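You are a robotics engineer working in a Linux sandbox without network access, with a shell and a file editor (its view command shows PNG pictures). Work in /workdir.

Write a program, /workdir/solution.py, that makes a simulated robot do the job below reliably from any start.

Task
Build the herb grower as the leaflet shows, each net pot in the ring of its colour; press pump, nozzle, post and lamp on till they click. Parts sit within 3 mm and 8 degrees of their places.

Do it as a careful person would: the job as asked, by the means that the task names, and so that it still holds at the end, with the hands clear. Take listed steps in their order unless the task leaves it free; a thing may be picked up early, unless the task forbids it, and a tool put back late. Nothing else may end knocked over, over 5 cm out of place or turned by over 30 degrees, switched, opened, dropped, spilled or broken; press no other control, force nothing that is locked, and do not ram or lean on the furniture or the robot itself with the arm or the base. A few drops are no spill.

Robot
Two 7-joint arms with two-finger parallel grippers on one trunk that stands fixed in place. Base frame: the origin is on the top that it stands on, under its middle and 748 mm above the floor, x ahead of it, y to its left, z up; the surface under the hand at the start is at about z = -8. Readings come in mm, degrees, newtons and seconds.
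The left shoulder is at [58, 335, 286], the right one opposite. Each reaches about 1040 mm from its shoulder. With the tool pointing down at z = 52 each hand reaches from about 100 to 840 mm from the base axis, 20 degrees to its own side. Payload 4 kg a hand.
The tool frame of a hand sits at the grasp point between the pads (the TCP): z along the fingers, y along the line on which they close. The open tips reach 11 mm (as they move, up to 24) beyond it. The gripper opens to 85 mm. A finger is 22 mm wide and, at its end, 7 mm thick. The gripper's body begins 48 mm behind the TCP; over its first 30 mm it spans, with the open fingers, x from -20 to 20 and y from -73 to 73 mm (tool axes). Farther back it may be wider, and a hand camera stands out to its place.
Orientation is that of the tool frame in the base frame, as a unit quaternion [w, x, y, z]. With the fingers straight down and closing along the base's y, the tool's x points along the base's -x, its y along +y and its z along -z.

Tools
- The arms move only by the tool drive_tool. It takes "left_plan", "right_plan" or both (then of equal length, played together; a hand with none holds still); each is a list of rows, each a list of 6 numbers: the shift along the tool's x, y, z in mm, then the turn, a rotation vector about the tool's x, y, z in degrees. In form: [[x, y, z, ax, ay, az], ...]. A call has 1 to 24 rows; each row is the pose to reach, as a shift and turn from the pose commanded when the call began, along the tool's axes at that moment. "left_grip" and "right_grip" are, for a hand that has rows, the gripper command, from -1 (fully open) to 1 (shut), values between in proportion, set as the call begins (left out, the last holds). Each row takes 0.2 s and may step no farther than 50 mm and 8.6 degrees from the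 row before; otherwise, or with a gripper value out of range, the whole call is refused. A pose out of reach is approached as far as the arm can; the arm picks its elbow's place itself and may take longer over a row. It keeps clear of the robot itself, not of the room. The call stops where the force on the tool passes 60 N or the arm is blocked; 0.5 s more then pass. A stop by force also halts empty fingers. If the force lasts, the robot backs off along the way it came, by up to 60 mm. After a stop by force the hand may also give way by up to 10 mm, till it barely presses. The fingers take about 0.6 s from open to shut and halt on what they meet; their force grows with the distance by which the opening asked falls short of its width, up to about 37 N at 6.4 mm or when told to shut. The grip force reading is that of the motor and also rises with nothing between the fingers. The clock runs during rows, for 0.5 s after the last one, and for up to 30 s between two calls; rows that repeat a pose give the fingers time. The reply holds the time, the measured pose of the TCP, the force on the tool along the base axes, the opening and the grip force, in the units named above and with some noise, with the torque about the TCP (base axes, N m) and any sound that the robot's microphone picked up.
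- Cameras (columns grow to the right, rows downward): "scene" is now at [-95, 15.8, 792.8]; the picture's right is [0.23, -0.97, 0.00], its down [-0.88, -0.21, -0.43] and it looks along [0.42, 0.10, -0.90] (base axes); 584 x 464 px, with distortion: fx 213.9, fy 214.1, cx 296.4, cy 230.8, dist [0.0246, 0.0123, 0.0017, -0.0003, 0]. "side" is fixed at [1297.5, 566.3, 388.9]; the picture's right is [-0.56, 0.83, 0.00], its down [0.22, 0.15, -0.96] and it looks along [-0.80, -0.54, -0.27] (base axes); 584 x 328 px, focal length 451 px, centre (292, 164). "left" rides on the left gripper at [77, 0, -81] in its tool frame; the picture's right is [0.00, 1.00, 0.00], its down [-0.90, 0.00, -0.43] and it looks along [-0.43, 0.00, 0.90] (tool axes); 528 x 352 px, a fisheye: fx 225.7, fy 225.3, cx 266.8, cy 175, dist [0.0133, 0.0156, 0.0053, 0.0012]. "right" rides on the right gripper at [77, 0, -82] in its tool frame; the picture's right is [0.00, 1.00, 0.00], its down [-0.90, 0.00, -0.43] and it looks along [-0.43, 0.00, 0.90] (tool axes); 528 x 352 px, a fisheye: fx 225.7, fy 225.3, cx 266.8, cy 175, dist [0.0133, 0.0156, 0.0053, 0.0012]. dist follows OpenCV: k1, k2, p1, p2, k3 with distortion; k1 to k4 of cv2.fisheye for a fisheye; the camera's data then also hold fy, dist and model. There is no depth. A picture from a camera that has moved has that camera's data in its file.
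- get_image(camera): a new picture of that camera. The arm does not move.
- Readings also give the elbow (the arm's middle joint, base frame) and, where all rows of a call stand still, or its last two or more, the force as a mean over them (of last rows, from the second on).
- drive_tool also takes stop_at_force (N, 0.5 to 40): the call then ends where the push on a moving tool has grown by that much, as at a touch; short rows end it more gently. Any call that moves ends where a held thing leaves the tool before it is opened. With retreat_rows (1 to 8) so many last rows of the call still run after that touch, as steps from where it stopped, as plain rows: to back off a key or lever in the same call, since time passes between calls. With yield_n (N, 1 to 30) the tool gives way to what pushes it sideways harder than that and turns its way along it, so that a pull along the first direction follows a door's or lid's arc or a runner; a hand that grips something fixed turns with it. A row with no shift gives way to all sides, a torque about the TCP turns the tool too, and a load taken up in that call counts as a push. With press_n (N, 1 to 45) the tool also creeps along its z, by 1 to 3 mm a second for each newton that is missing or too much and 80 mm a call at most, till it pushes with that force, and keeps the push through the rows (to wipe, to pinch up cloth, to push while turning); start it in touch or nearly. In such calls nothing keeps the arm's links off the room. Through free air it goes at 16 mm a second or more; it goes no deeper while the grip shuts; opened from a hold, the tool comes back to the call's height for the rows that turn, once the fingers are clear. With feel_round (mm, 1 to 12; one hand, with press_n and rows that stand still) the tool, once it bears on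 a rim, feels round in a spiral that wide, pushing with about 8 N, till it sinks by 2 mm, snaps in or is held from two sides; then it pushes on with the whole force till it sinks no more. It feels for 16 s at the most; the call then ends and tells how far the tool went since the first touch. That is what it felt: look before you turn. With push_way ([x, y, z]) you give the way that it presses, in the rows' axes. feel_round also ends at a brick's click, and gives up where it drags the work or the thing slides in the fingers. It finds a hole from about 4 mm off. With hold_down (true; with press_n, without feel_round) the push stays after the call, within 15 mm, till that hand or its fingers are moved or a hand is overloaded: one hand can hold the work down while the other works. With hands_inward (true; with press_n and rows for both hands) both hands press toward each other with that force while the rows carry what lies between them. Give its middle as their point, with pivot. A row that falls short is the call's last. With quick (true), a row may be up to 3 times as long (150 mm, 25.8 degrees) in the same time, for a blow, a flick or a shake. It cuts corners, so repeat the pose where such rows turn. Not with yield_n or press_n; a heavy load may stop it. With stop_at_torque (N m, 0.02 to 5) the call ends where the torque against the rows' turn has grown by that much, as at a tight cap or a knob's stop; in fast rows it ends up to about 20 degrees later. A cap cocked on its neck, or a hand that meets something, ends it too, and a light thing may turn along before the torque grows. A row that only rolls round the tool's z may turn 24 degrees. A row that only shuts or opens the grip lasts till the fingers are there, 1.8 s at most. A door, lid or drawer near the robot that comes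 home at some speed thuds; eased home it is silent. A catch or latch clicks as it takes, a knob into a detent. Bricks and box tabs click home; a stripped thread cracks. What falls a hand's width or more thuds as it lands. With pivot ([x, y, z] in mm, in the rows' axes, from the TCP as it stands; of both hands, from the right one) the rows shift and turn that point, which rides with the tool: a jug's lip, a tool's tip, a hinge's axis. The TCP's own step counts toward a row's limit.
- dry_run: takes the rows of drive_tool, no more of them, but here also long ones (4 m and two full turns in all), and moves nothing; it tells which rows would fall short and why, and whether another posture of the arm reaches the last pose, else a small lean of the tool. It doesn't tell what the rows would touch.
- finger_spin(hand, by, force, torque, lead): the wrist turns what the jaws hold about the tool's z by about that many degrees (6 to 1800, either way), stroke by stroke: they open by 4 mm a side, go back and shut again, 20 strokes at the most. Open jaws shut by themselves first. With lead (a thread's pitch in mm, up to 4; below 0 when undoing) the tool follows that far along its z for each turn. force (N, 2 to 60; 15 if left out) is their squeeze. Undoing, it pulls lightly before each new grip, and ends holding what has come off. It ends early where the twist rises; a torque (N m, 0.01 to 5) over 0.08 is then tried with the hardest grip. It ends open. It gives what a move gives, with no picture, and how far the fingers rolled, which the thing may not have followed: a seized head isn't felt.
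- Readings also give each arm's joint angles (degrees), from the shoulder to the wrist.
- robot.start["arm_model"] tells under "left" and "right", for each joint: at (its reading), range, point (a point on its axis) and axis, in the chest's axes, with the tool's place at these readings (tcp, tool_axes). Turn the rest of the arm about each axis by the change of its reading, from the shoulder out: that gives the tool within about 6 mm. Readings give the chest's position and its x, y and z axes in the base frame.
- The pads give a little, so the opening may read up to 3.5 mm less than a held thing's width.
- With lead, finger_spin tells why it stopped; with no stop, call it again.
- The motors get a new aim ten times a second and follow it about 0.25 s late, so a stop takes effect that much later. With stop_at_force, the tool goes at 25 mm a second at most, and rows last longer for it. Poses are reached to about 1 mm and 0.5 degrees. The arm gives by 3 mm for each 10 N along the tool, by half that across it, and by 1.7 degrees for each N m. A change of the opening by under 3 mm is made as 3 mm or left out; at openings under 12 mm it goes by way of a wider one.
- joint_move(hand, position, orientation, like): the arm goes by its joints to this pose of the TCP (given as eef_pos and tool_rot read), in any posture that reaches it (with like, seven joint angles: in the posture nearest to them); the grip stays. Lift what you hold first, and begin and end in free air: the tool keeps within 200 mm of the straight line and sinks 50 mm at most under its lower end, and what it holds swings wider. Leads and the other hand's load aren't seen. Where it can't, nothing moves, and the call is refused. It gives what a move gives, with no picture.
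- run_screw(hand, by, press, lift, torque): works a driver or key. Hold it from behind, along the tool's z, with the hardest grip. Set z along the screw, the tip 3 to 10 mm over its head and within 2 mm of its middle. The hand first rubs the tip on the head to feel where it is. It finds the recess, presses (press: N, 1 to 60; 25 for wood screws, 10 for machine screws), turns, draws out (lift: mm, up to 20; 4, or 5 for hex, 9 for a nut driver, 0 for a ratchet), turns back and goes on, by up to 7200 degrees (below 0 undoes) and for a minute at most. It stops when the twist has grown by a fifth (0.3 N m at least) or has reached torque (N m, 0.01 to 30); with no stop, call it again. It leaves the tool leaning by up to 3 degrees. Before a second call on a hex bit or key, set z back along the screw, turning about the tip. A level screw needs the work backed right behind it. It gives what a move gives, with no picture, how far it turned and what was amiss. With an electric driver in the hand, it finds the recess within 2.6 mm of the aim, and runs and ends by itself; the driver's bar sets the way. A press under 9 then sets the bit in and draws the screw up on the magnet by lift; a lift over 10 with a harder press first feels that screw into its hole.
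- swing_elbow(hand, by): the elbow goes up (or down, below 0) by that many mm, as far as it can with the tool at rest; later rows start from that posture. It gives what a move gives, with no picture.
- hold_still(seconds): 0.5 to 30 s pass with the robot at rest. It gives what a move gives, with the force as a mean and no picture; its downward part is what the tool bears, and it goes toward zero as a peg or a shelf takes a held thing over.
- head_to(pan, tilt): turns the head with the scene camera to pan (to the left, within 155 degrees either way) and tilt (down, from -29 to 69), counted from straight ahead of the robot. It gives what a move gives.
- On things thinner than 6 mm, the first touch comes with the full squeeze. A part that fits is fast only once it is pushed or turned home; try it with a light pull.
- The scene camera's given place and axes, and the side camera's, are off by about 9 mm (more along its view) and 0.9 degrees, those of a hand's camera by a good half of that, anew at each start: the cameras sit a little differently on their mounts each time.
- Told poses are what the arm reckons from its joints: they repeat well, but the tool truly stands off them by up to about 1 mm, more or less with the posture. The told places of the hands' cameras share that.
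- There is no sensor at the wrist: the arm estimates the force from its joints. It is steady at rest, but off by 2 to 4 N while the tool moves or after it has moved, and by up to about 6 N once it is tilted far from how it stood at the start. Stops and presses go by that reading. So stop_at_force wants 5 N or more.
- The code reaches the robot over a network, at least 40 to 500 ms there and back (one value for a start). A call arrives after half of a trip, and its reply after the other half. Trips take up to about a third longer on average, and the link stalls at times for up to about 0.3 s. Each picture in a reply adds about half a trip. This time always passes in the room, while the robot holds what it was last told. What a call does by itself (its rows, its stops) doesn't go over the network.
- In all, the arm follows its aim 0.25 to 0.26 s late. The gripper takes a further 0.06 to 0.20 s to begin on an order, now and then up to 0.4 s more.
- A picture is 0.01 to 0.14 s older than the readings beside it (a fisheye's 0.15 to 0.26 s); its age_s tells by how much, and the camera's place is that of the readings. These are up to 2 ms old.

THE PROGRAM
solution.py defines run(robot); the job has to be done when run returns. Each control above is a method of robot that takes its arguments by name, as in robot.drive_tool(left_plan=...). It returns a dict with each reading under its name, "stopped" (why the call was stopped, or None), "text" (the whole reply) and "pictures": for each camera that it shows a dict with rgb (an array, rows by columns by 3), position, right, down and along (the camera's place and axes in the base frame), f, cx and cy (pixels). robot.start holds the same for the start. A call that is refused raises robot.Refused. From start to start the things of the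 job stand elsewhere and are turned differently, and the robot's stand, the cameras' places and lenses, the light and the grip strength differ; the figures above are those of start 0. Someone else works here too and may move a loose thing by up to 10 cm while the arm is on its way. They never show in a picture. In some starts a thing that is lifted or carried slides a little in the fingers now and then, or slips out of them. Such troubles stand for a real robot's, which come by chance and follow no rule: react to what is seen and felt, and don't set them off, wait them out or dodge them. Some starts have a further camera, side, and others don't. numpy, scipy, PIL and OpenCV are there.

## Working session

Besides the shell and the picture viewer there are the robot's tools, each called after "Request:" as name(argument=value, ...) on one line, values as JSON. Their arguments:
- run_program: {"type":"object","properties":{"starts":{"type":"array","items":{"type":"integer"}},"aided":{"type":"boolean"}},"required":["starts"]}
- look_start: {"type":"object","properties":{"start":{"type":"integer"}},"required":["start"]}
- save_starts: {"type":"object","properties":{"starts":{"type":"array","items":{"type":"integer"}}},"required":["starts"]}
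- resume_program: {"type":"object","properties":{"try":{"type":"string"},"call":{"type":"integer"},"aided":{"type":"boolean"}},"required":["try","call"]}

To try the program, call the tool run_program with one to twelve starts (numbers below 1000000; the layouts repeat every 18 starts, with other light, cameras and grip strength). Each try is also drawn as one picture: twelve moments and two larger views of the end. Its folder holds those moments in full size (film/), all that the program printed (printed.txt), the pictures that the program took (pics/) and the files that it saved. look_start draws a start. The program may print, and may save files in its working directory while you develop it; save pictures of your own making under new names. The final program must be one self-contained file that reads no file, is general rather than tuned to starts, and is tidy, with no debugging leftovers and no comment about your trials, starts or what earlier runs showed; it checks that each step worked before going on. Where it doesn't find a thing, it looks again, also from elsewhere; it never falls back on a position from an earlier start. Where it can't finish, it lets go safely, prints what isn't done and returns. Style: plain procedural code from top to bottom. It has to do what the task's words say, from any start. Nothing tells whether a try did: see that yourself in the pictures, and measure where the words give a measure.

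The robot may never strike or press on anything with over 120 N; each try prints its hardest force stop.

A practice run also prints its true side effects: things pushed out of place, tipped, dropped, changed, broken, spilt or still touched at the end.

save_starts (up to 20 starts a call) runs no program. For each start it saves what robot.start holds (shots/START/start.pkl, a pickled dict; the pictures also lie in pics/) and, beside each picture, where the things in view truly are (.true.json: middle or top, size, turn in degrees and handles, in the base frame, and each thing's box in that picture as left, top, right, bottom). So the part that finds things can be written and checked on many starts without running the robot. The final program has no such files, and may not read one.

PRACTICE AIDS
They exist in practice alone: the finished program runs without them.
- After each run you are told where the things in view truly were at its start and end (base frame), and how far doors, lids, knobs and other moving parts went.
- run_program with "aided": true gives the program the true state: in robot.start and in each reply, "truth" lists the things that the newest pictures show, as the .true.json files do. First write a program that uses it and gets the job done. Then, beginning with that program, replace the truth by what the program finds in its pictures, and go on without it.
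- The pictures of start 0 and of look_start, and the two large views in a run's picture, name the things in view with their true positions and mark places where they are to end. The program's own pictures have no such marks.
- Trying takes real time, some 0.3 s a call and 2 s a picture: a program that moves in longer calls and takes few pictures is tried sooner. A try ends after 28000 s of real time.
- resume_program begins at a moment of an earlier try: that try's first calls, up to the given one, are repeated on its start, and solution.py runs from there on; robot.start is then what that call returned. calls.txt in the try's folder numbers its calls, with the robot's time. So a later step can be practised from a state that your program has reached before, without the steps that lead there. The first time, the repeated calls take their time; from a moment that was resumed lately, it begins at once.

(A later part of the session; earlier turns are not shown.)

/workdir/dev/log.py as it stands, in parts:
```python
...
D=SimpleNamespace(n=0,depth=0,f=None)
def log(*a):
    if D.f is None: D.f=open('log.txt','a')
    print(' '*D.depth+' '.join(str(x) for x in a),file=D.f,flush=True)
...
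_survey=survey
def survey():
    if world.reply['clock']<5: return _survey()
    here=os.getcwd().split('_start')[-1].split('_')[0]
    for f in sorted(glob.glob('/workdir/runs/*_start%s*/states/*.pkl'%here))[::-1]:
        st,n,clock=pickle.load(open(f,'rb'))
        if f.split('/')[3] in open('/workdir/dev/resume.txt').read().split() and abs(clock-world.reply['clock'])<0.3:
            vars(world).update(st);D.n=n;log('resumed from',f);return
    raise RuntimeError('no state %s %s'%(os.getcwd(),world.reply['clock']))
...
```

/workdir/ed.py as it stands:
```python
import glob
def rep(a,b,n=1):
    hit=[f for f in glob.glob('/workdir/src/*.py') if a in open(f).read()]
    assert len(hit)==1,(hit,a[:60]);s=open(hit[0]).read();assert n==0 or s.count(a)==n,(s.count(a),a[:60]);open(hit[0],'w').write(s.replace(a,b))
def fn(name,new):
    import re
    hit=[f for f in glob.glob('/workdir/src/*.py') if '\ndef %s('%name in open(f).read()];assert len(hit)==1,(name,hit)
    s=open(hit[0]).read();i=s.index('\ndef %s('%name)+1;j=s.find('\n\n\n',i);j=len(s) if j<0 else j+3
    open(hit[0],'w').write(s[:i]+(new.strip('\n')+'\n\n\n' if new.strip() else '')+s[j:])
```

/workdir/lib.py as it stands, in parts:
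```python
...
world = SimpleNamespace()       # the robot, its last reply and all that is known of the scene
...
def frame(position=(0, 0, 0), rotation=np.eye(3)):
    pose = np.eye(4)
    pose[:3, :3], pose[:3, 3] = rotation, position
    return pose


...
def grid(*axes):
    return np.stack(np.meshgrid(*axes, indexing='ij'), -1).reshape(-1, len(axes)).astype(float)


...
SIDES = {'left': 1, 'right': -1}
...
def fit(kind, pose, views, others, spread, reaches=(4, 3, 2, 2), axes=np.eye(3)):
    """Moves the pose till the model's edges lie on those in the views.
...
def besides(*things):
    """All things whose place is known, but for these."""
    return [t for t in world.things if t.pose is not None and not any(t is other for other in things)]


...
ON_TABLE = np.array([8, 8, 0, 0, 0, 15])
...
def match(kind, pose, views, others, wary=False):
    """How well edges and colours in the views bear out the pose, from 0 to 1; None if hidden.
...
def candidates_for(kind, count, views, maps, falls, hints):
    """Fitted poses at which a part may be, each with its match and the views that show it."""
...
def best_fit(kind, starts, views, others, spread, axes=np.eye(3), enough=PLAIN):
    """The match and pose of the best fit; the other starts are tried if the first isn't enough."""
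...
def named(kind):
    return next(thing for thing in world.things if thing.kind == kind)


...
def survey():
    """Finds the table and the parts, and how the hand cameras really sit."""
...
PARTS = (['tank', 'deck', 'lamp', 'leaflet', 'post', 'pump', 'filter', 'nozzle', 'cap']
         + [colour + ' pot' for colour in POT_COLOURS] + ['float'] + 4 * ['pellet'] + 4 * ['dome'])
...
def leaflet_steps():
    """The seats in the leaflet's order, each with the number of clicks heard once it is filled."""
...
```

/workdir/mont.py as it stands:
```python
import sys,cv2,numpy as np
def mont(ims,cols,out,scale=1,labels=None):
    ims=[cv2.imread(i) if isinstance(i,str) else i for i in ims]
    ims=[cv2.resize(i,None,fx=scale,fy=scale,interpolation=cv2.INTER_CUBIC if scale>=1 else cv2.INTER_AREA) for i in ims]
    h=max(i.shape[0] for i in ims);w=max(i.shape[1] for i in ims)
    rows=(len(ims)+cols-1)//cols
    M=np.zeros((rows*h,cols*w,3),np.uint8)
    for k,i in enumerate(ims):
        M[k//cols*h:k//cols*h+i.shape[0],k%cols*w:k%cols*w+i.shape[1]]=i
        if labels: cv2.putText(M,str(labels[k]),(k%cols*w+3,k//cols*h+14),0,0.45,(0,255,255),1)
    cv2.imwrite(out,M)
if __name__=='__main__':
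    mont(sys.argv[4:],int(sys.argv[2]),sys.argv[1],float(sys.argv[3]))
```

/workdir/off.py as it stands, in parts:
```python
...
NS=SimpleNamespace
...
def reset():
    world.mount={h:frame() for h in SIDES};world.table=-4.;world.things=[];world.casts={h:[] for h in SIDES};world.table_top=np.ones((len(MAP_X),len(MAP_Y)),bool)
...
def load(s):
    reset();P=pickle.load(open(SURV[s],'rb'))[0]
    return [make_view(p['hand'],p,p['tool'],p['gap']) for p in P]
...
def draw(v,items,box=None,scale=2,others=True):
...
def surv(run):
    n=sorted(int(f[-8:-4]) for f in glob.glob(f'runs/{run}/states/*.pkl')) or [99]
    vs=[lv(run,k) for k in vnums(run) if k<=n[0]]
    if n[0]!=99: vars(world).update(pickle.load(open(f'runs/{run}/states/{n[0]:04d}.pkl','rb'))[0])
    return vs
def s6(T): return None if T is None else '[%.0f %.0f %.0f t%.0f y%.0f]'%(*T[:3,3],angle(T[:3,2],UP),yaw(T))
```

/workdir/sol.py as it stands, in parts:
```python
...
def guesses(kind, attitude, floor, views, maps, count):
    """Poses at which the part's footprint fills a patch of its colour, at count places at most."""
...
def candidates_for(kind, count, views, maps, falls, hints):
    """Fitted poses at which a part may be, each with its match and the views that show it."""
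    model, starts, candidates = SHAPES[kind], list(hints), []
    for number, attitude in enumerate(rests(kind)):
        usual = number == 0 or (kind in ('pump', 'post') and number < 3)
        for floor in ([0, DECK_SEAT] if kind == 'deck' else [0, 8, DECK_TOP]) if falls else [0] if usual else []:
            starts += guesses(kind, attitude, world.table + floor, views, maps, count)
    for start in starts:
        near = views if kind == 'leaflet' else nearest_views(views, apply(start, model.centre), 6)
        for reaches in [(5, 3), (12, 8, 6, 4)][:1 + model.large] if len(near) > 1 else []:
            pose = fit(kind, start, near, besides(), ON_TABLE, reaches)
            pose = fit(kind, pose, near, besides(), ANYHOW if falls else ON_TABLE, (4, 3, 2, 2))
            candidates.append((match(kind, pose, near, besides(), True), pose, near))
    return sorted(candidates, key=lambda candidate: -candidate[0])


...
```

```bash
cd /workdir && cat off.py t17.py; cat sv.py lg.py tr.py an.py; ls runs | tail -20; ls runs/018_start30; nproc; df -h /workdir | tail -1
```

```text
import sys,os,glob,json,pickle,time,subprocess
os.environ['OMP_NUM_THREADS']=os.environ['OPENBLAS_NUM_THREADS']='1'
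src=''.join(open(f).read() for f in sorted(glob.glob('/workdir/src/*.py')))
if not os.path.exists('/workdir/lib.py') or open('/workdir/lib.py').read()!=src: open('/workdir/lib.py','w').write(src)
import lib
from lib import *
from mont import mont
cv2.setNumThreads(1)
np.set_printoptions(suppress=True,precision=2,linewidth=200)
NS=SimpleNamespace
NAME={'herb grower tank':'tank','filter block':'filter','level float':'float','planting deck':'deck','peat pellet':'pellet','seedling dome':'dome'}
SURV={int(f.split('start')[1].split('/')[0]):f for f in glob.glob('/workdir/runs/00[89]_*/mypics.pkl')}
def truth(s):
    out={}
    for f in glob.glob(f'/workdir/shots/{s}/pics/*.true.json'):
        for t in json.load(open(f))['things']:
            k=NAME.get(t['name'],t['name'].replace(' net',''))
            T=frame((*t['centre'][:2],t['foot_top_z'][0]))@turn('z',t['yaw'])
            if k=='tank':T=T@frame((0,-14,0))
            out[k,tuple(t['centre'])]=NS(kind=k,pose=T,placed=False)
    return list(out.values())
def reset():
    world.mount={h:frame() for h in SIDES};world.table=-4.;world.things=[];world.casts={h:[] for h in SIDES};world.table_top=np.ones((len(MAP_X),len(MAP_Y)),bool)
world.chance=np.random.default_rng(0)
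def load(s):
    reset();P=pickle.load(open(SURV[s],'rb'))[0]
    return [make_view(p['hand'],p,p['tool'],p['gap']) for p in P]
def yaw(T): return np.degrees(np.arctan2(T[1,0],T[0,0]))
def six(T): return np.r_[T[:3,3],Rotation.from_matrix(T[:3,:3]).as_rotvec(degrees=True)]
def draw(v,items,box=None,scale=2,others=True):
    uvs=[]
    for it in items:
        m,T=(SHAPES[it.kind],it.pose) if hasattr(it,'kind') else it
        uvs.append(project(v,apply(T,m.points[visible_edges(m,T,v,[o for o in items if o is not it and hasattr(o,'kind')] if hasattr(it,'kind') else None)])))
    if box is None: box=(0,0,528,352)
    if isinstance(box,int):
        a=uvs[0] if len(uvs[0]) else np.array([[264,176]]);c=(a.min(0)+a.max(0))/2;r=np.ptp(a,axis=0).max()/2+box;box=np.r_[c-r,c+r].astype(int).clip(0)
    x0,y0,x1,y1=box;im=v.rgb[y0:y1,x0:x1,::-1].clip(0,255).astype(np.uint8)
    if scale>20: scale=scale/max(im.shape[:2])
    im=cv2.resize(im,None,fx=scale,fy=scale,interpolation=cv2.INTER_CUBIC)
    for uv in uvs:
        for u in (uv-[x0,y0]+.5)*scale-.5: cv2.circle(im,tuple((u*16).astype(int)),8 if scale<3 else 13,(255,0,255),-1,cv2.LINE_AA,4)
    return im
def lv(run,n,post=False):
    """load view n of a run and set world to the snapshot"""
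    d,st=pickle.load(open(f'/workdir/runs/{run}/views/{n:04d}.pkl','rb'))
    vars(world).update(st);v=NS(**d);v.rgb=v.rgb.astype(np.float32);v.colours={};v.fingers=fingers_shape(v.gap);v.loads=[]
    h=world.held[v.hand]
    if h: v.loads=[(SHAPES[h.thing.kind],v.tool@h.pose)]
    return v
def vnums(run): return sorted(int(os.path.basename(f)[:4]) for f in glob.glob(f'/workdir/runs/{run}/views/*.pkl'))
def case(a):
    """views before an install state, the state, and the thing of that kind"""
    run,n,kind=a.split(':');run=run.replace('_','_start');n=int(n)
    sts=sorted(int(f[-8:-4]) for f in glob.glob(f'runs/{run}/states/*.pkl'));p=max([0]+[s for s in sts if s<n])
    vs=[lv(run,x) for x in vnums(run) if p<x<=n]
    vars(world).update(pickle.load(open(f'runs/{run}/states/{n:04d}.pkl','rb'))[0])
    c=[t for t in world.things if t.kind.startswith(kind) and not t.seat] or [t for t in world.things if t.kind.startswith(kind)]
    t=min(c,key=lambda t:t.last_pose[2,2]-t.last_pose[2,3]/100);t.pose=t.last_pose
    return t,[v for v in vs if unhidden(v,middle(t)[None],[])[0]][-4:]
def crops(t,vs,size=200,margin=22):
    ims=[]
    for v in vs:
        c=project(v,middle(t));r=SHAPES[t.kind].radius*225/norm(camera(v)[:3,3]-middle(t))+margin;c=np.clip(c,r,np.array([528,352])-r)
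        ims.append(draw(v,[t],np.r_[c-r,c+r].astype(int).clip(0),size))
    return ims
def surv(run):
    n=sorted(int(f[-8:-4]) for f in glob.glob(f'runs/{run}/states/*.pkl')) or [99]
    vs=[lv(run,k) for k in vnums(run) if k<=n[0]]
    if n[0]!=99: vars(world).update(pickle.load(open(f'runs/{run}/states/{n[0]:04d}.pkl','rb'))[0])
    return vs
def s6(T): return None if T is None else '[%.0f %.0f %.0f t%.0f y%.0f]'%(*T[:3,3],angle(T[:3,2],UP),yaw(T))
from off import *
import lib
# whole survey offline: t17.py part-of-2
jobs=[('old',s) for s in sorted(SURV)]+[(r,int(r.split('start')[1])) for r in sorted(os.listdir('runs')) if r[:3]>='014' and r[:3]!='015' and os.path.isdir(f'runs/{r}/views')]
jobs=jobs[int(sys.argv[1])::2] if sys.argv[1].isdigit() else [j for j in jobs if j[0].startswith(sys.argv[1][1:])]
lib.move=lambda *a,**k:1;lib.tool_pose=lambda h:frame()
for run,s in jobs:
    if run=='old': vs=load(s)
    else:
        vs=surv(run)[:15];c=world.casts;reset();world.casts=c
    vars(world).update(table=-5.,held={h:None for h in SIDES},things=[NS(kind=k,pose=None,seat=None,mark=0,missed=False,last_pose=frame()) for k in PARTS]);world.steps=leaflet_steps()
    lib.survey_views=lambda:vs;t0=time.time();survey()
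    tr=truth(s) if os.path.isdir(f'shots/{s}') else truth(s%18);bad=[]
    for x in tr:
        c=[t for t in besides() if t.kind==x.kind];t=min(c,key=lambda t:norm((t.pose-x.pose)[:2,3]),default=None)
        if t is None or norm((t.pose-x.pose)[:2,3])>3 or x.kind in('tank','deck') and angle(t.pose[:3,0],x.pose[:3,0])>3: bad.append((x.kind,s6(t and t.pose),s6(x.pose)))
    l=named('leaflet')
    print(run,s,'leaflet %.2f'%l.mark,s6(None if l.pose is None else inv(named('tank').pose)@l.pose),'pump',s6(named('pump').pose),'low',[(t.kind,round(t.mark,2)) for t in world.things if t.mark<.47 and t is not l],bad or '',flush=True)
from off import *
# sv.py out cols scale box|- overlay(0/1) run:n,n,n ...
out,cols,scale,box,ov=sys.argv[1:6];ims=[];L=[]
box=None if box=='-' else tuple(map(int,box.split(',')))
for a in sys.argv[6:]:
    run,ns=a.split(':');run=run.replace('_','_start')
    for n in map(int,ns.split(',')):
        n=min(vnums(run),key=lambda k:abs(k-n));v=lv(run,n);ims.append(draw(v,(besides()+v.loads) if ov=='1' else [],box,float(scale)));L.append(f'{run} {n}')
mont(ims,int(cols),f'v/{out}.png',1,L)
import sys,re
# lg.py run step-regex [max lines] [skip] [-b brief]
run=sys.argv[1].replace('_','_start');pat=sys.argv[2];n=int(sys.argv[3]) if len(sys.argv)>3 else 60;skip=int(sys.argv[4]) if len(sys.argv)>4 else 0;b='-b' in sys.argv
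on=False;out=[];kind=''
for l in open(f'/workdir/runs/{run}/log.txt'):
    l=l.rstrip()
    if l.startswith('====='): kind=l[6:].split(' call')[0];on=bool(re.search(pat,l)) or (on and pat[0]=='#')
    elif pat[0]=='#' and (l.strip().startswith(pat+' ') or l.strip().startswith('view '+pat[1:]+' ')): on=True
    if not on or l.startswith('FINAL') or l.strip().startswith(('>take','>put','<press','>confirm','<confirm')): continue
    m=re.match(r'\s*<track (.*?) ([01][.0-9]*) ',l);bad=m and float(m[2])<.38
    if m and not bad and m[1] not in(kind,'tank','deck','post'): continue
    if b and (l.strip().startswith('#') and not re.search('STOP|HEARD|REF',l) or (m and not bad)): continue
    l=re.sub(r' \d+\.\ds drive','',l).replace('-0.0','0').replace(' 0.0 ',' 0 ').replace('|0.0','|0').replace('(left hand): ','').replace('(right hand): ','').replace('measure_load','load').replace(' None ',' ')
    out.append(re.sub(r'(?<=\S)  +',' ',l)[:170])
print('\n'.join(out[skip:skip+n]));print('(%d lines)'%len(out))
import sys,re
# tr.py run [from-call] [to-call]: one line per try that isn't plain
run=sys.argv[1].replace('_','_start');lo=int(sys.argv[2]) if len(sys.argv)>2 else 0;hi=int(sys.argv[3]) if len(sys.argv)>3 else 1e9
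def r0(s): return re.sub(r'-?\d+\.\d',lambda m:str(round(float(m[0]))),s).replace('|0 0 y','y')
last=None;rep=0
for blk in open(f'/workdir/runs/{run}/log.txt').read().split('===== '):
    m=re.match(r'(.*) call (\d+)',blk);kind,call=(m[1],int(m[2])) if m else('survey',0)
    if not lo<=call<=hi: continue
    o=[];plain=True;nt=0
    for s in map(str.strip,blk.split('\n')):
        m=re.search(r'^<plan_move.*PLAN .* (left|right) cost (\S+) seat (\w+) gaps (\S+) from (.*) to (\[.*\])',s)
        if s.startswith('>take') or s.startswith('>put') and 'from hand' in s and not o:
            m=re.search(r'PLAN .* (left|right) cost (\S+) seat (\w+) gaps (\S+) from (.*) to (\[.*\])',s)
            o.append(f'{m[1][0].upper()} c{m[2]} w{m[4].split("/")[0]} {r0(m[5])}>'+('seat' if m[3]=='True' else r0(m[6])));plain&=m[3]=='True' or '-r' not in sys.argv and call>=0 and len(sys.argv)<3
        elif s.startswith(('<take False','<put False','>search','>press_with','Traceback','#REF','>drag','>untwist','>set_down')) or (s.startswith('<sits_right') and 'False' in s): o.append(' '.join(s.split()[:5 if 'sits' in s else 2 if s[0]=='<' else 3 if 'search' in s else 1]));plain=False
        elif s.startswith('FOUND') and call: o.append(r0(s[6:]));plain=False
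        elif s.endswith('can: row 1'): pass
        elif 'SYNTH' in s: o.append('DROP '+r0(s[s.index('['):]));plain=False
        elif 'HEARD' in s and 'HEARD snap' not in s or ('STOP' in s and 'touch' not in s): o.append(s[s.index('HEARD') if 'HEARD' in s else s.index('STOP'):][:80].strip());plain=False
        elif s.startswith('<measure_load'):
            nt+=1;m=re.match(r'<measure_load \w+ \S+ (\S+) .* d \[(.*?)\] rot \[(.*?)\]',s)
            if nt==3: o.append('retry');plain=False
            if m and nt<3:
                d=[round(float(x)) for x in m[2].split()];r=[round(float(x)) for x in m[3].split()]
                if m[1]=='None' or float(m[1])<.33 or max(map(abs,d))>3 or max(map(abs,r))>4: o.append(f'load {m[1]} d{d} r{r}'.replace(', ',','));plain=False
        elif s.startswith('END'): o.append(s);plain=False
    if not plain or len(sys.argv)>2:
        t='; '.join(o)
        if t==last: rep+=1;continue
        if rep: print('  x',rep);rep=0
        print(call,kind+':',t);last=t
import sys,re,glob
# an.py run-prefix... : anomalies only
for a in sys.argv[1:]:
  for f in sorted(glob.glob('/workdir/runs/%s%s/log.txt'%(a.replace('_','_start'),'' if '_' in a else '_*'))):
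    print('##',f.split('/')[3]);kind='';call=0;out=[];seq=[];nt=0
    for l in open(f):
        s=l.strip()
        m=re.match(r'#(\d+)',s)
        if m: call=int(m[1])
        if s.startswith('====='): kind=s[6:].split(' call')[0];nt=0
        if s.startswith('<plan_move'):
            if 'None' in s: out.append(f'{kind} {call} no plan')
        if s.startswith('>put'): seq.append(kind.split()[-1][:4]+':'+('L' if ' left ' in s else 'R')+('' if 'seat True' in s else '*'))
        if s.startswith('<measure_load'):
            nt+=1
            if nt==3: out.append(f'{kind} {call} retry')
            m=re.match(r'<measure_load \w+ \S+ (\S+) .* d \[(.*?)\] rot \[(.*?)\]',s)
            if m:
                d=[float(x) for x in m[2].split()];r=[float(x) for x in m[3].split()]
                if m[1]=='None' or float(m[1])<.4 or max(map(abs,d))>2.5 or max(map(abs,r))>3: out.append(f'{kind} {call} load {m[1]} d{d} r{r}')
        if s.startswith(('<take False','<put False','>search','>press_with','Traceback','#REF','END','>drag','>push')) or (s.startswith('<sits_right') and 'False' in s): out.append(f'{kind} {call} {s[:70]}')
        if 'HEARD' in s and 'HEARD snap' not in s or ('STOP' in s and 'touch' not in s): out.append(f'{kind} {call} '+s[s.index('HEARD') if 'HEARD' in s else s.index('STOP'):][:90])
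        if 'HEARD snap' in s: seq.append('snap%.0f'%float(re.search(r'F \[(.*?)\]',s)[1].split()[2]))
        if ' joint ' in s and call>4: out.append(f'{kind} {call} joint_move')
    print('  ',' '.join(x for x in seq if x[:3] not in('pot','pel','dom') or '*' in x));print('\n'.join('   '+o for o in (out if len(out)<16 else out[:13]+['...%d more'%len(out)]+out[-2:])))
014_start8
015_start8
016_start10
016_start12
016_start4
016_start7
016_start8
016_start9
017_start25
017_start28
017_start29
017_start31
017_start32
017_start35
018_start30
018_start43
018_start47
018_start49
018_start50
018_start53
calls.txt
film
film.png
final.pkl
joints.txt
log.txt
pics
printed.txt
solution.py
views
2
/dev/vda        252G  5.7G   76G   7% /
```

```bash
cd /workdir && cat > t18.py <<'E'
from off import *
import lib
run=sys.argv[1]
vs=surv(run)[:15];c=world.casts;reset();world.casts=c
lib.move=lambda *a,**k:1;lib.tool_pose=lambda h:frame()
vars(world).update(table=-5.,held={h:None for h in SIDES},things=[NS(kind=k,pose=None,seat=None,mark=0,missed=False,last_pose=frame()) for k in PARTS]);world.steps=leaflet_steps()
lib.survey_views=lambda:vs;survey()
l=named('leaflet');l.pose=None
cs=candidates_for('leaflet',3,vs,{},False,[])
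for c in cs[:8]: print('%.2f'%c[0],s6(c[1]),s6(inv(named('tank').pose)@c[1]))
l.pose=cs[0][1]
mont([draw(v,[l],None,0.75) for v in vs],4,'v/a.png',1,[str(i) for i in range(15)])
pickle.dump((vs,vars(world)),open('data/leaf_%s.pkl'%run,'wb'))
E
python t18.py 018_start30
```

```text
0.19 [343 -156 -3 t0 y100] [21 131 0 t0 y-5]
0.16 [143 22 -3 t0 y-177] [245 277 -0 t0 y77]
0.15 [163 -311 -3 t0 y-161] [-81 345 -0 t0 y94]
0.15 [165 -311 -3 t0 y-161] [-81 343 -0 t0 y94]
0.15 [140 16 -3 t0 y-176] [240 280 -0 t0 y79]
0.13 [165 -250 -3 t0 y-171] [-23 327 -0 t0 y84]
0.13 [151 -180 -3 t0 y7] [49 323 -0 t0 y-99]
0.13 [150 -179 -3 t0 y6] [49 323 -0 t0 y-100]
```

View /workdir/v/a.png

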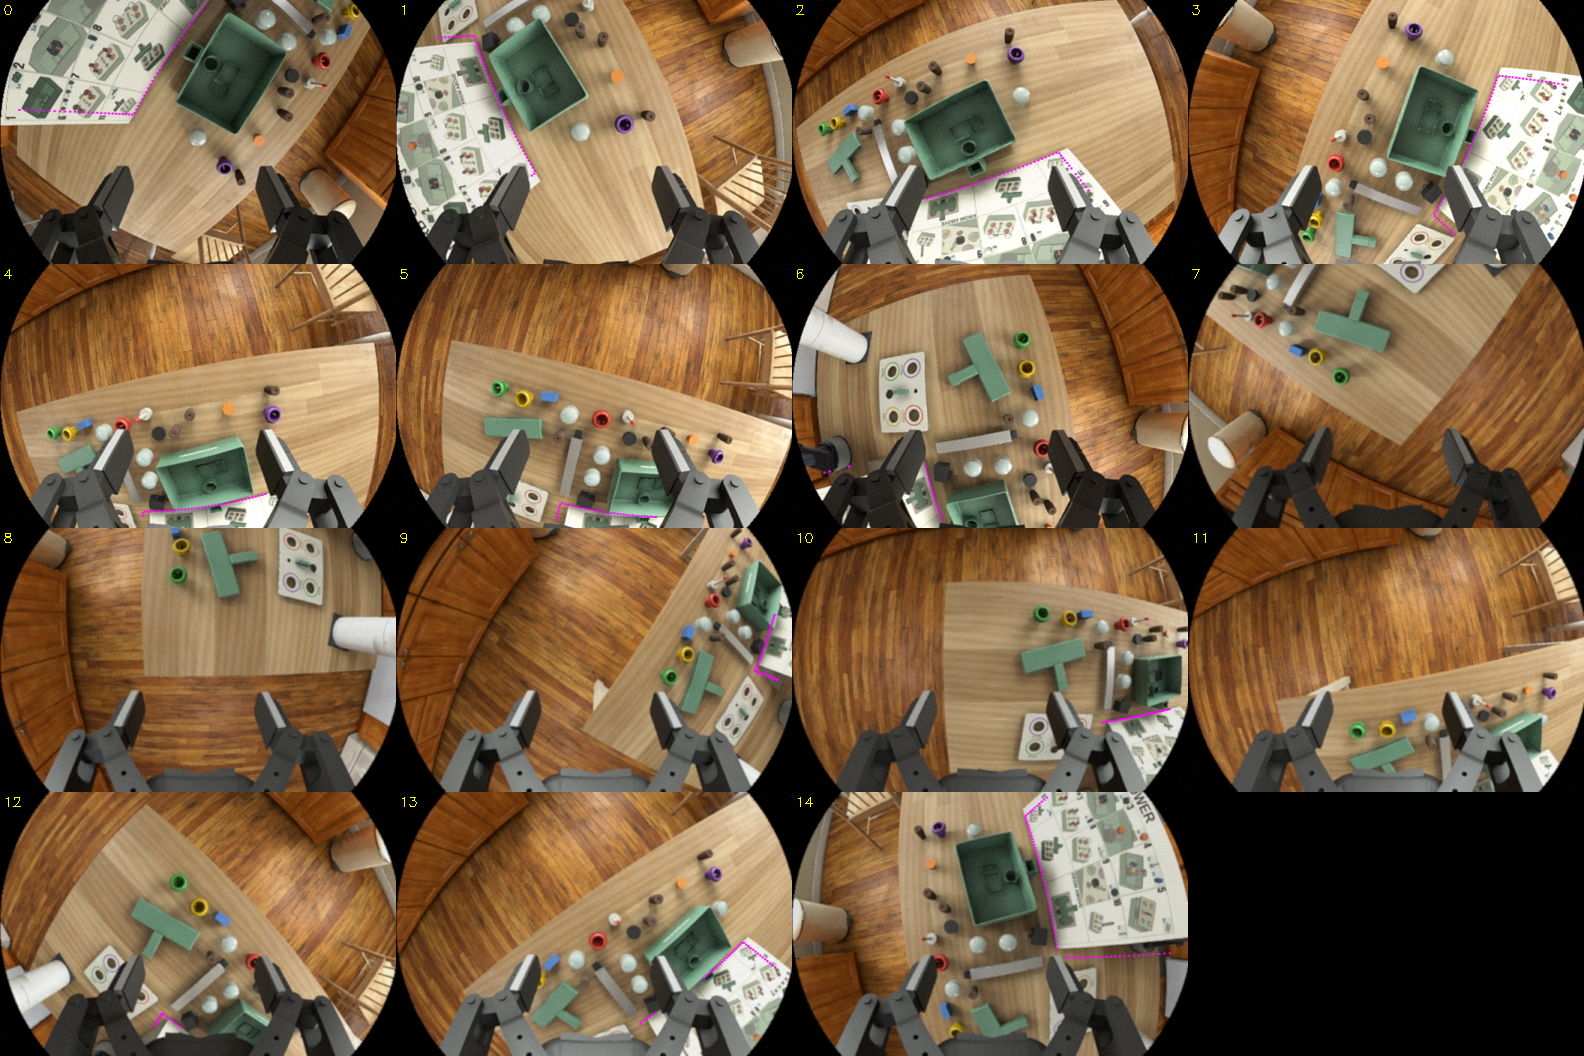

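```bash
cd /workdir && cat > t19.py <<'E'
from off import *
import lib
vs,st=pickle.load(open('data/leaf_018_start30.pkl','rb'));vars(world).update(st)
l=named('leaflet');p=l.pose;l.pose=None
for step in (7,12,18,25):
  t=time.time()
  starts=[frame(s)@p for s in grid((0,-step,step),(0,-step,step),[0])]
  s,q=best_fit('leaflet',starts,vs,besides(),ON_TABLE,enough=1);print(step,s,s6(q),time.time()-t)
for dx in range(-40,41,5):
  q=fit('leaflet',p@frame((dx,0,0)),vs,besides(),ON_TABLE,(6,4,3,2,2));print(dx,'%.2f %.2f'%(match('leaflet',q,vs,besides()),match('leaflet',q,vs,besides(),True)),s6(inv(p)@q))
E
python t19.py
```

```text
7 0.34632780246428285 [343 -157 -3 t0 y100] 0.4971156120300293
12 0.34632780246428285 [343 -157 -3 t0 y100] 0.5108811855316162
18 0.6016067007188879 [348 -179 -3 t0 y100] 0.50262451171875
25 0.6362336826063761 [347 -183 -3 t0 y100] 0.5000245571136475
-40 0.40 0.22 [-35 -0 0 t0 y-0]
-35 0.65 0.36 [-27 1 0 t0 y0]
-30 0.65 0.36 [-27 1 0 t0 y0]
-25 0.64 0.36 [-27 1 0 t0 y0]
-20 0.61 0.34 [-26 1 0 t0 y0]
-15 0.44 0.25 [-17 -0 0 t0 y-0]
-10 0.39 0.22 [-12 -0 0 t0 y0]
-5 0.37 0.21 [-5 0 0 t0 y0]
0 0.35 0.19 [-1 -0 0 t0 y0]
5 0.38 0.21 [5 -0 0 t0 y-0]
10 0.39 0.22 [10 -0 0 t0 y-0]
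15 0.39 0.22 [16 -0 0 t0 y0]
20 0.37 0.21 [20 -0 0 t0 y-0]
25 0.38 0.22 [26 0 0 t0 y0]
30 0.41 0.24 [29 -0 0 t0 y-0]
35 0.44 0.25 [36 -0 0 t0 y0]
40 0.41 0.23 [41 -0 0 t0 y0]
```

```bash
cd /workdir && python - <<'E'
from ed import *
rep("""            starts += guesses(kind, attitude, world.table + floor, views, maps, count)
    for start in starts:
""","""            starts += guesses(kind, attitude, world.table + floor, views, maps, count)
    if kind == 'leaflet':       # its print has many edges on which a fit can catch
        starts = [start @ frame((slide, 0, 0)) for start in starts for slide in range(-45, 46, 15)]
    for start in starts:
""")
s=open('dev/log.py').read()
s=s.replace("    if world.reply['clock']<5: return _survey()","    if world.robot.start['clock']<5 or D.n: return _survey()")
open('dev/log.py','w').write(s)
E
time python t18.py 018_start30; (python t17.py 0 > v/t17_0.txt 2>&1 &) ; (python t17.py 1 > v/t17_1.txt 2>&1 &) ; python tr.py 018_43; python tr.py 018_47
```

```text
0.36 [347 -183 -3 t0 y100] [-7 134 0 t0 y-5]
0.36 [347 -183 -3 t0 y100] [-7 134 0 t0 y-5]
0.36 [347 -183 -3 t0 y100] [-7 134 0 t0 y-5]
0.23 [337 -122 -3 t0 y100] [55 128 0 t0 y-5]
0.22 [340 -139 -3 t0 y100] [38 129 0 t0 y-5]
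0.22 [335 -112 -3 t0 y100] [65 127 0 t0 y-5]
0.21 [357 -176 -3 t0 y100] [-2 123 0 t0 y-5]
0.19 [343 -156 -3 t0 y100] [21 131 0 t0 y-5]
37 pump: R c10.8 w42 [347 169 31 y123]>[510 -371 31 y-90]; load 0.74 d[-1,0,0] r[0,6,0]; >search pump; pump 74% [511 -392 16 |-91 -1 y-180] v4
161 filter: L c1.1 w34 [557 362 40 y25]>seat; >search tank
190 deck: L c2.6 w10 [282 388 40 |0 22 y-1]>seat; retry; <put False
270 deck: L c2.9 w10 hand>seat; retry; >search deck
520 cap: R c1.3 w34 [625 -30 33 y6]>seat; retry; >search deck
605 lamp: L c3.3 w25 [393 405 30 y14]>seat; END calls 630 clock 1127.7 real 1558 cpu 133
0 survey: >untwist
38 pump: L c11.1 w42 [332 162 26 |14 4 y-72]>[368 543 26 |8 13 y-30]; >search pump; pump 62% [288 182 12 |-87 -26 y-162] v4; <take False
48 pump: L c11.3 w42 [285 191 33 |13 5 y-73]>[344 543 33 |8 13 y-30]; >search pump; pump 63% [354 537 12 |-46 -79 y-120] v4
179 filter: L c0.8 w34 [495 585 36 y0]>seat; >search tank
205 deck: L c3.9 w10 [306 361 35 |-30 2 y86]>seat; >search tank; <put False
232 deck: L c2.7 w10 hand>seat; >search tank; <put False
  x 1
281 deck: L c0.5 w10 [382 541 33 y120]>seat; >search deck
529 cap: L c0.8 w34 [592 149 28 y-58]>seat; >search deck
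598 lamp: L c2.0 w25 [443 387 25 y5]>seat; END calls 623 clock 1330.7 real 1805 cpu 160
real	0m53.117s
user	0m51.488s
sys	0m0.374s
```

```bash
cd /workdir && python lg.py 018_43 'deck call' 130
```

```text
===== deck call 190 table -0.1
<plan_move deck PLAN deck left cost 2.6 seat True gaps 10/28/28 from [282.0 388.0 40.2 |0.3 22.0 y-0.8] to [468.9 37.1 101.4 |4.0 -21.6 y-169.6]
 #191 l n24 [291.9 367.8 107.5 |0.4 20.8 y-11.5] F [ 2.6 -1.2 -0.3] gap 85.1/0
 #192 l n3 [282.9 389.5 104.2 |0.3 21.8 y-0.8] F [ 1.4 -0.4 -0.2] gap 85.1/0
 #193 392.4s swing l n0 [283.2 389.3 104.1 |0.4 21.8 y-0.9] F [ 1.2 -0.7 0.1] gap 85.1/0
 view 194 left
 <track deck 0.78 0.78 [273.5 386.8 -0.1 |0 0 y-91.0] d[1.3 0.2 0 |0 0 y-0.2]
 <track post 0.54 0.54 [306.8 227.9 9.9 |-19.2 87.9 y102.3] d[-0.1 0 0.6 |0 -0.2 y0]
 #195 l n3 [282.0 385.9 98.6 |0.4 21.9 y-0.9] F [0.5 0.3 0.3] gap 28.1/0
 #196 l n2 [282.8 387.4 98.7 |0.4 21.9 y-0.8] F [ 1.3 -0.7 0.2] gap 28.1/0
 #197 l n14 [282.0 386.8 40.8 |0.3 21.9 y-0.9] F [-0.1 -0.5 -0.3] gap 28.1/0
 view 198 left
 <track deck 0.67 0.67 [273.3 386.4 -0.1 |0 0 y-91.0] d[0.4 -0.2 0 |0 0 y0.0]
 #199 l n1 [282.2 386.9 40.9 |0.3 21.9 y-0.9] F [-0.1 -0.3 0. ] gap 9.9/37
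 #200 l n6 [282.1 386.9 117.2 |0.4 21.8 y-0.9] F [ 1. -1.5 -2.6] gap 9.9/37
<take True
 #201 l n3 [282.1 387.1 121.0 |0.4 21.8 y-0.9] F [ 0.2 -1.4 -2.6] gap 9.9/36
 #202 l n24 [466.7 73.3 154.6 |3.6 -17.4 y-153.3] F [ 0.9 0.2 -2.1] gap 9.9/37
 #203 l n4 [487.5 39.4 204.2 |3.9 -21.0 y-169.5] F [ 1.7 0.3 -1.4] gap 9.9/37
 view 204 left
 <load left True 0.76 [495.5 41.3 164.3 |-0.1 0.4 y100.5] in tool d [-0.1 -0.2 -1.3] rot [-0.1 -0.1 -0. ]
 <track tank 0.65 0.65 [483.5 39.6 0.3 |0 0 y100.2] d[-0.2 -6.1 0.1 |0 0 y-0.2]
 #205 l n3 [475.2 37.3 204.3 |4.0 -21.8 y-170.1] F [ 2.1 0.5 -2. ] gap 9.9/36
 #206 l n6 [474.3 38.4 128.5 |3.8 -21.2 y-170.0] F [ 1.4 -0.2 -2.2] gap 9.9/37
 view 207 left
 <load left True 0.74 [482.4 40.1 89.2 |0 0.3 y100.1] in tool d [-0.2 -0.2 -0.5] rot [-0. 0. -0.]
 <track tank 0.43 0.43 [483.4 39.7 0.7 |0 0 y100.2] d[0.1 0.1 0.4 |0 0 y0]
 #208 l n3 [475.5 37.7 125.4 |3.7 -21.8 y-169.9] F [ 1.6 0.5 -1.6] gap 9.9/37
 #209 l n13 [476.0 37.5 117.9 |3.6 -21.6 y-169.9] F [2. 0. 1.] gap 9.9/37 STOP row 7 touch
 >press left 102.45 11
  #210 l n2 [476.2 37.2 117.6 |3.5 -21.6 y-169.8] F [ 2.2 -0.2 4.4] gap 9.9/36
  #211 l n2 [476.3 37.1 117.4 |3.4 -21.3 y-169.8] F [1.4 0.4 8.6] gap 9.9/37
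  #212 l n2 [476.6 36.9 114.1 |3.4 -21.3 y-169.8] F [2.3 0.3 8.7] gap 9.9/36
  #213 l n2 [476.6 36.7 113.4 |3.4 -21.7 y-169.9] F [ 1.9 1.2 11.6] gap 9.9/37
  #214 l n2 [476.6 36.6 113.6 |3.6 -21.6 y-169.9] F [1.3 0.5 3.3] gap 9.9/37
 #215 l n3 [474.1 38.2 127.9 |3.7 -21.5 y-169.9] F [ 1.5 -0.4 -2.5] gap 9.9/36
 view 216 left
 <load left True 0.47 [481.5 39.6 88.9 |-0.5 2.2 y100.1] in tool d [ 0.3 -0.1 -0.4] rot [ 0. 2.3 -0. ]
 <track tank 0.44 0.44 [483.4 39.7 0.5 |0 0 y100.2] d[0 0 -0.2 |0 0 y0.0]
 #217 l n3 [475.5 38.0 124.2 |4.8 -23.7 y-169.7] F [ 2.1 0.9 -2.4] gap 9.9/37
 #218 l n2 [474.6 37.4 123.6 |4.8 -23.7 y-169.7] F [ 2.6 0.6 -1.9] gap 9.9/37
 #219 l n13 [474.4 36.8 115.2 |4.5 -23.2 y-169.7] F [ 2.3 -0.2 0.1] gap 9.9/37 STOP row 7 touch
 >press left 101.66 11
  #220 l n2 [474.1 36.9 114.9 |4.4 -23.2 y-169.8] F [ 2.6 -0.6 2.7] gap 9.9/37
  #221 l n2 [474.8 37.1 114.3 |4.3 -23.0 y-169.7] F [ 2. -0.3 8.3] gap 9.9/37
  #222 l n2 [475.1 36.6 113.0 |4.2 -23.3 y-169.7] F [-0.2 1.8 11.5] gap 9.9/36
  #223 l n2 [474.8 37.2 113.3 |4.4 -23.2 y-169.7] F [-0.1 -0.6 3. ] gap 9.9/37
 #224 l n3 [474.8 38.2 126.6 |4.4 -24.2 y-169.5] F [ 1.9 0.8 -3.4] gap 9.9/37
 view 225 left
 <load left True 0.58 [483.0 39.9 88.2 |-0.5 2.1 y100.5] in tool d [ 0.3 0.1 -0.3] rot [0. 2.6 0. ]
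 <track tank 0.44 0.44 [483.5 39.6 0.4 |0 0 y100.1] d[-0.1 0 -0.1 |0 0 y-0.1]
 #226 l n3 [474.9 37.1 123.8 |4.8 -26.2 y-170.3] F [ 2.2 -0.3 -2.8] gap 9.9/37
 #227 l n2 [475.5 38.8 123.1 |4.6 -26.2 y-170.3] F [ 1.1 -0.4 -2.1] gap 9.9/37
 #228 l n13 [475.5 38.1 115.2 |4.5 -26.0 y-170.3] F [ 2. -0.4 -0.4] gap 9.9/37 STOP row 7 touch
 >press left 100.96 11
  #229 l n2 [475.4 38.1 115.1 |4.5 -26.1 y-170.3] F [0.9 0.4 5.4] gap 9.9/37
  #230 l n2 [475.4 38.3 114.4 |4.4 -26.0 y-170.3] F [0.6 0.2 9. ] gap 9.9/37
  #231 l n2 [475.7 37.9 112.3 |4.2 -25.9 y-170.5] F [ 0.8 1.4 10.5] gap 9.9/36
  #232 l n2 [476.0 37.9 112.1 |4.1 -26.0 y-170.5] F [ 1. 0.9 15.2] gap 9.9/37
  #233 l n2 [475.4 38.2 112.5 |4.5 -26.1 y-170.5] F [2.2 0.1 2.5] gap 9.9/37
 #234 l n3 [474.1 38.0 126.1 |5.0 -26.5 y-170.0] F [ 1.2 0.7 -3.3] gap 9.9/37
 view 235 left
 <load left True 0.39 [479.7 39.5 84.6 |-1.2 8.4 y100.2] in tool d [3.5 0.1 2.3] rot [0. 8.7 0. ]
 <track tank 0.42 0.42 [483.3 39.4 0.7 |0 0 y100.0] d[-0.2 0.2 0.3 |0 0 y-0.2]
 #236 l n4 [470.2 36.6 125.1 |6.4 -35.0 y-169.9] F [ 1.6 -0.1 -2.6] gap 9.9/36
 #237 l n13 [470.8 36.6 118.5 |6.1 -34.5 y-169.9] F [1.3 0.7 0. ] gap 9.9/37 STOP row 7 touch
 >press left 103.33 11
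  #238 l n2 [470.6 36.5 118.3 |5.8 -34.7 y-169.9] F [1.5 0.3 5.8] gap 9.9/37
  #239 l n2 [470.8 36.6 118.0 |5.7 -34.4 y-169.9] F [1.7 0.5 9.3] gap 9.9/37
  #240 l n2 [471.3 36.2 117.3 |5.6 -34.3 y-169.8] F [ 0.5 0.9 13.5] gap 9.9/37
  #241 l n2 [470.9 36.4 117.7 |6.0 -34.8 y-169.9] F [ 2.4 -0.7 2.2] gap 9.9/37
 #242 l n3 [471.5 37.4 128.4 |6.1 -35.0 y-169.9] F [ 2.1 -0.9 -3.4] gap 9.9/37
 view 243 left
 <load left True 0.46 [486.2 40.0 92.9 |0.9 -6.0 y100.1] in tool d [-4. -0.3 -2.8] rot [ 0.1 -6. 0. ]
 <track tank 0.39 0.39 [483.4 39.5 0.7 |0 0 y100.0] d[0.1 0 0 |0 0 y0.1]
 #244 l n3 [472.8 38.8 122.9 |5.3 -29.1 y-170.3] F [ 2. -0.6 -1.7] gap 9.9/37
 #245 l n13 [473.3 38.6 113.8 |5.3 -29.0 y-170.3] F [ 1.9 -0.6 1. ] gap 9.9/37 STOP row 8 touch
 >press left 100.10 11
  #246 l n2 [473.0 38.9 113.5 |5.0 -28.9 y-170.2] F [1.9 0.5 4.8] gap 9.9/37
  #247 l n2 [473.3 38.4 113.3 |4.9 -28.7 y-170.2] F [ 0.9 0. 10.9] gap 9.9/37
  #248 l n2 [473.7 38.3 112.9 |4.7 -28.5 y-170.3] F [ 0.1 0.8 14.7] gap 9.9/37
  #249 l n2 [472.9 38.4 113.4 |5.3 -29.0 y-170.3] F [1.1 0. 3.3] gap 9.9/37
 #250 l n3 [472.9 38.0 124.8 |5.3 -29.1 y-170.3] F [ 0.4 -0.4 -2.5] gap 9.9/36
 view 251 left
 <load left True 0.73 [482.7 40.0 87.1 |-0.1 2.2 y99.9] in tool d [1. 0.1 0.4] rot [-0.2 2.3 0. ]
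 <track tank 0.39 0.39 [483.3 39.5 0.6 |0 0 y99.9] d[0.0 0 -0.1 |0 0 y-0.1]
 #252 l n3 [471.5 35.8 122.9 |5.3 -31.2 y-170.1] F [ 1.6 -1. -2. ] gap 9.9/36
 #253 l n2 [472.7 36.3 122.6 |5.3 -31.2 y-170.1] F [ 1.2 -0.9 -2.3] gap 9.9/37
 #254 l n13 [473.2 35.8 114.8 |5.2 -31.0 y-170.2] F [ 1.3 0.7 -0.3] gap 9.9/36 STOP row 7 touch
 >press left 100.44 11
  #255 l n2 [473.3 35.5 114.5 |5.1 -30.9 y-170.2] F [1.2 0.9 5.2] gap 9.9/36
  #256 l n2 [473.6 35.4 114.3 |5.2 -30.6 y-169.9] F [ 1.4 1.3 10.4] gap 9.9/36
  #257 l n2 [473.7 35.4 113.9 |5.0 -30.5 y-169.9] F [ 2.6 1.8 14.5] gap 9.9/37
  #258 l n2 [473.3 35.6 114.3 |5.3 -31.0 y-169.9] F [0.6 0.9 2.5] gap 9.9/36
 #259 l n4 [473.4 35.6 142.7 |5.5 -31.1 y-169.7] F [ 0.9 -0.1 -2.6] gap 9.9/37
 #260 l n21 [400.1 540.1 329.5 |0.1 -0.2 y-50.1] F [ 0.6 -0.9 -1.7] gap 9.9/37
 #261 r n18 [430.4 37.2 196.7 |0 -0.2 y180.0] F [ 1.8 -1. 2.2] gap 84.7/0
 #262 490.0s swing r n0 [430.4 36.9 196.7 |0 -0.2 y179.9] F [ 2.1 -0.4 2.3] gap 84.7/0
 view 263 right
 #264 r n12 [461.4 76.0 197.4 |-0.1 0.4 y100.2] F [ 0.3 -0.1 1.4] gap 84.7/0
 view 265 right
 #266 r n15 [508.7 36.8 196.8 |0.3 -0.2 y-0.1] F [0.3 0.3 3.2] gap 84.7/0
 view 267 right
 #268 r n12 [475.7 -1.6 197.0 |-0.1 -0.1 y-80.0] F [1.3 0.2 0.3] gap 85.1/0
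 #269 502.5s swing r n0 [475.9 -1.7 196.9 |-0.1 -0.1 y-79.9] F [-1.5 0.2 1.3] gap 84.7/0
 view 270 right
 <track tank 0.50 0.50 [477.5 38.0 0.6 |0 0 y100.4] d[-0.5 6.0 0 |0 0 y0.5]
 <track post 0.63 0.63 [305.7 228.0 9.9 |-18.8 88.0 y102.1] d[0.3 0 -1.1 |0 -0.2 y0.0]
 <sits_right filter True 0.83 0.57
 <sits_right float True 0.74 0.59
<put False cpu6.6
===== deck call 270 table -0.1
<plan_move deck PLAN deck left cost 2.9 seat True gaps 10/15/28 from hand to [466.3 35.9 98.9 |5.6 -31.3 y-169.7]
 #271 r n18 [398.0 -539.8 332.0 |0 0.3 y49.9] F [ 1.6 -1. 0.8] gap 84.7/0
 #272 511.0s swing r n0 [398.5 -538.8 331.8 |0 0.3 y49.8] F [ 1.2 -1.3 0.9] gap 84.7/0
 #273 l n21 [474.0 37.8 205.1 |5.5 -31.2 y-169.9] F [ 0.5 0.2 -2. ] gap 9.9/37
 view 274 left
 <load left True 0.71 [484.9 39.6 168.4 |-0.2 0.6 y100.3] in tool d [-0.2 -0.2 -0.6] rot [-0. 0.5 -0.1]
 <track tank 0.68 0.68 [478.3 37.9 0.8 |0 0 y100.1] d[-0.2 -0.7 0.2 |0 0 y-0.3]
 #275 l n3 [466.9 35.8 205.3 |5.6 -31.7 y-169.8] F [ 1.8 0. -1.9] gap 9.9/37
 #276 l n6 [467.3 35.6 126.2 |5.6 -31.7 y-169.8] F [ 0.9 0.2 -0.8] gap 9.9/36
 view 277 left
 <load left True 0.72 [478.5 37.6 89.2 |0 0.2 y100.4] in tool d [0.2 0.1 0.3] rot [-0.1 0.1 -0. ]
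 <track tank 0.40 0.40 [478.3 37.9 0.8 |0 0 y100.1] d[0 0 0 |0 0 y0]
 #278 l n3 [467.4 36.4 122.7 |5.5 -32.2 y-170.3] F [ 0.6 -1.3 -1.7] gap 9.9/37
 #279 l n13 [467.7 36.2 105.5 |5.6 -32.8 y-170.2] F [ 0.1 0.6 -0.3] gap 9.9/37 STOP row 11 touch
 >press left 100.25 11
  #280 l n2 [467.5 36.0 105.1 |5.7 -33.0 y-170.1] F [1.1 0.9 3.4] gap 9.9/37
  #281 l n2 [467.6 36.0 104.3 |5.6 -33.5 y-170.2] F [-1. 0.3 7.3] gap 9.9/37
  #282 l n2 [467.4 35.8 103.0 |5.6 -33.5 y-170.0] F [-0.9 1. 11.3] gap 9.9/37
(159 lines)
```

```bash
cd /workdir && python lg.py 018_47 'deck call' 40 0 -b; python sv.py a 2 1.5 - 1 018_43:204,274 018_47:221,236
```

```text
===== deck call 205 table -4.8
<plan_move deck PLAN deck left cost 3.9 seat True gaps 10/28/28 from [306.3 360.7 35.3 |-29.9 2.2 y85.7] to [434.2 15.1 96.2 |4.6 -29.7 y-171.3]
 view 208 left
 view 211 left
<take True
 view 217 left
 <load left True 0.78 [453.4 17.3 162.4 |-0.2 0.3 y98.8] in tool d [ 0.1 0.2 -1.5] rot [ 0. -0.1 0.1]
 view 220 left
 <load left True 0.77 [445.3 16.8 83.1 |0.4 0.1 y98.9] in tool d [ 0. 0.1 -0.2] rot [-0.1 -0. 0.1]
 <track tank 0.37 0.37 [445.6 16.7 -4.8 |0 0 y98.6] d[0 0 0.0 |0 0 y0.0]
 >search tank
  STOP note right hand out of reach, approached as far as the arm can: row 1
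  view 225 right
  view 227 right
  view 229 right
  view 232 right
  <sits_right filter True 0.82 0.52
  <sits_right float True 0.73 0.60
 <search [4] cpu2.4
<put False cpu3.1
===== deck call 232 table -4.8
<plan_move deck PLAN deck left cost 2.7 seat True gaps 10/15/28 from hand to [434.1 14.2 94.9 |4.5 -29.5 y-171.3]
 view 235 left
 <load left True 0.77 [455.2 17.1 163.0 |-0.4 -0.3 y98.9] in tool d [-0.2 -0.1 0.2] rot [ 0. 0. -0.]
 view 238 left
 <load left True 0.78 [443.7 16.7 83.7 |0.2 0 y98.5] in tool d [ 0. -0. -0.] rot [-0.1 -0.1 0. ]
 <track tank 0.30 0.30 [444.6 16.0 -4.8 |0 0 y98.6] d[0.0 0 0.0 |0 0 y0]
 >search tank
  view 243 right
  view 245 right
  view 248 right
  view 250 right
  <sits_right filter True 0.82 0.53
  <sits_right float True 0.71 0.58
 <search [4] cpu2.4
<put False cpu3.4
===== deck call 250 table -4.8
<plan_move deck PLAN deck left cost 2.7 seat True gaps 10/15/28 from hand to [433.7 14.3 95.0 |4.5 -29.4 y-171.3]
 STOP note left hand out of reach, approached as far as the arm can: row 1
 view 255 left
(81 lines)
```

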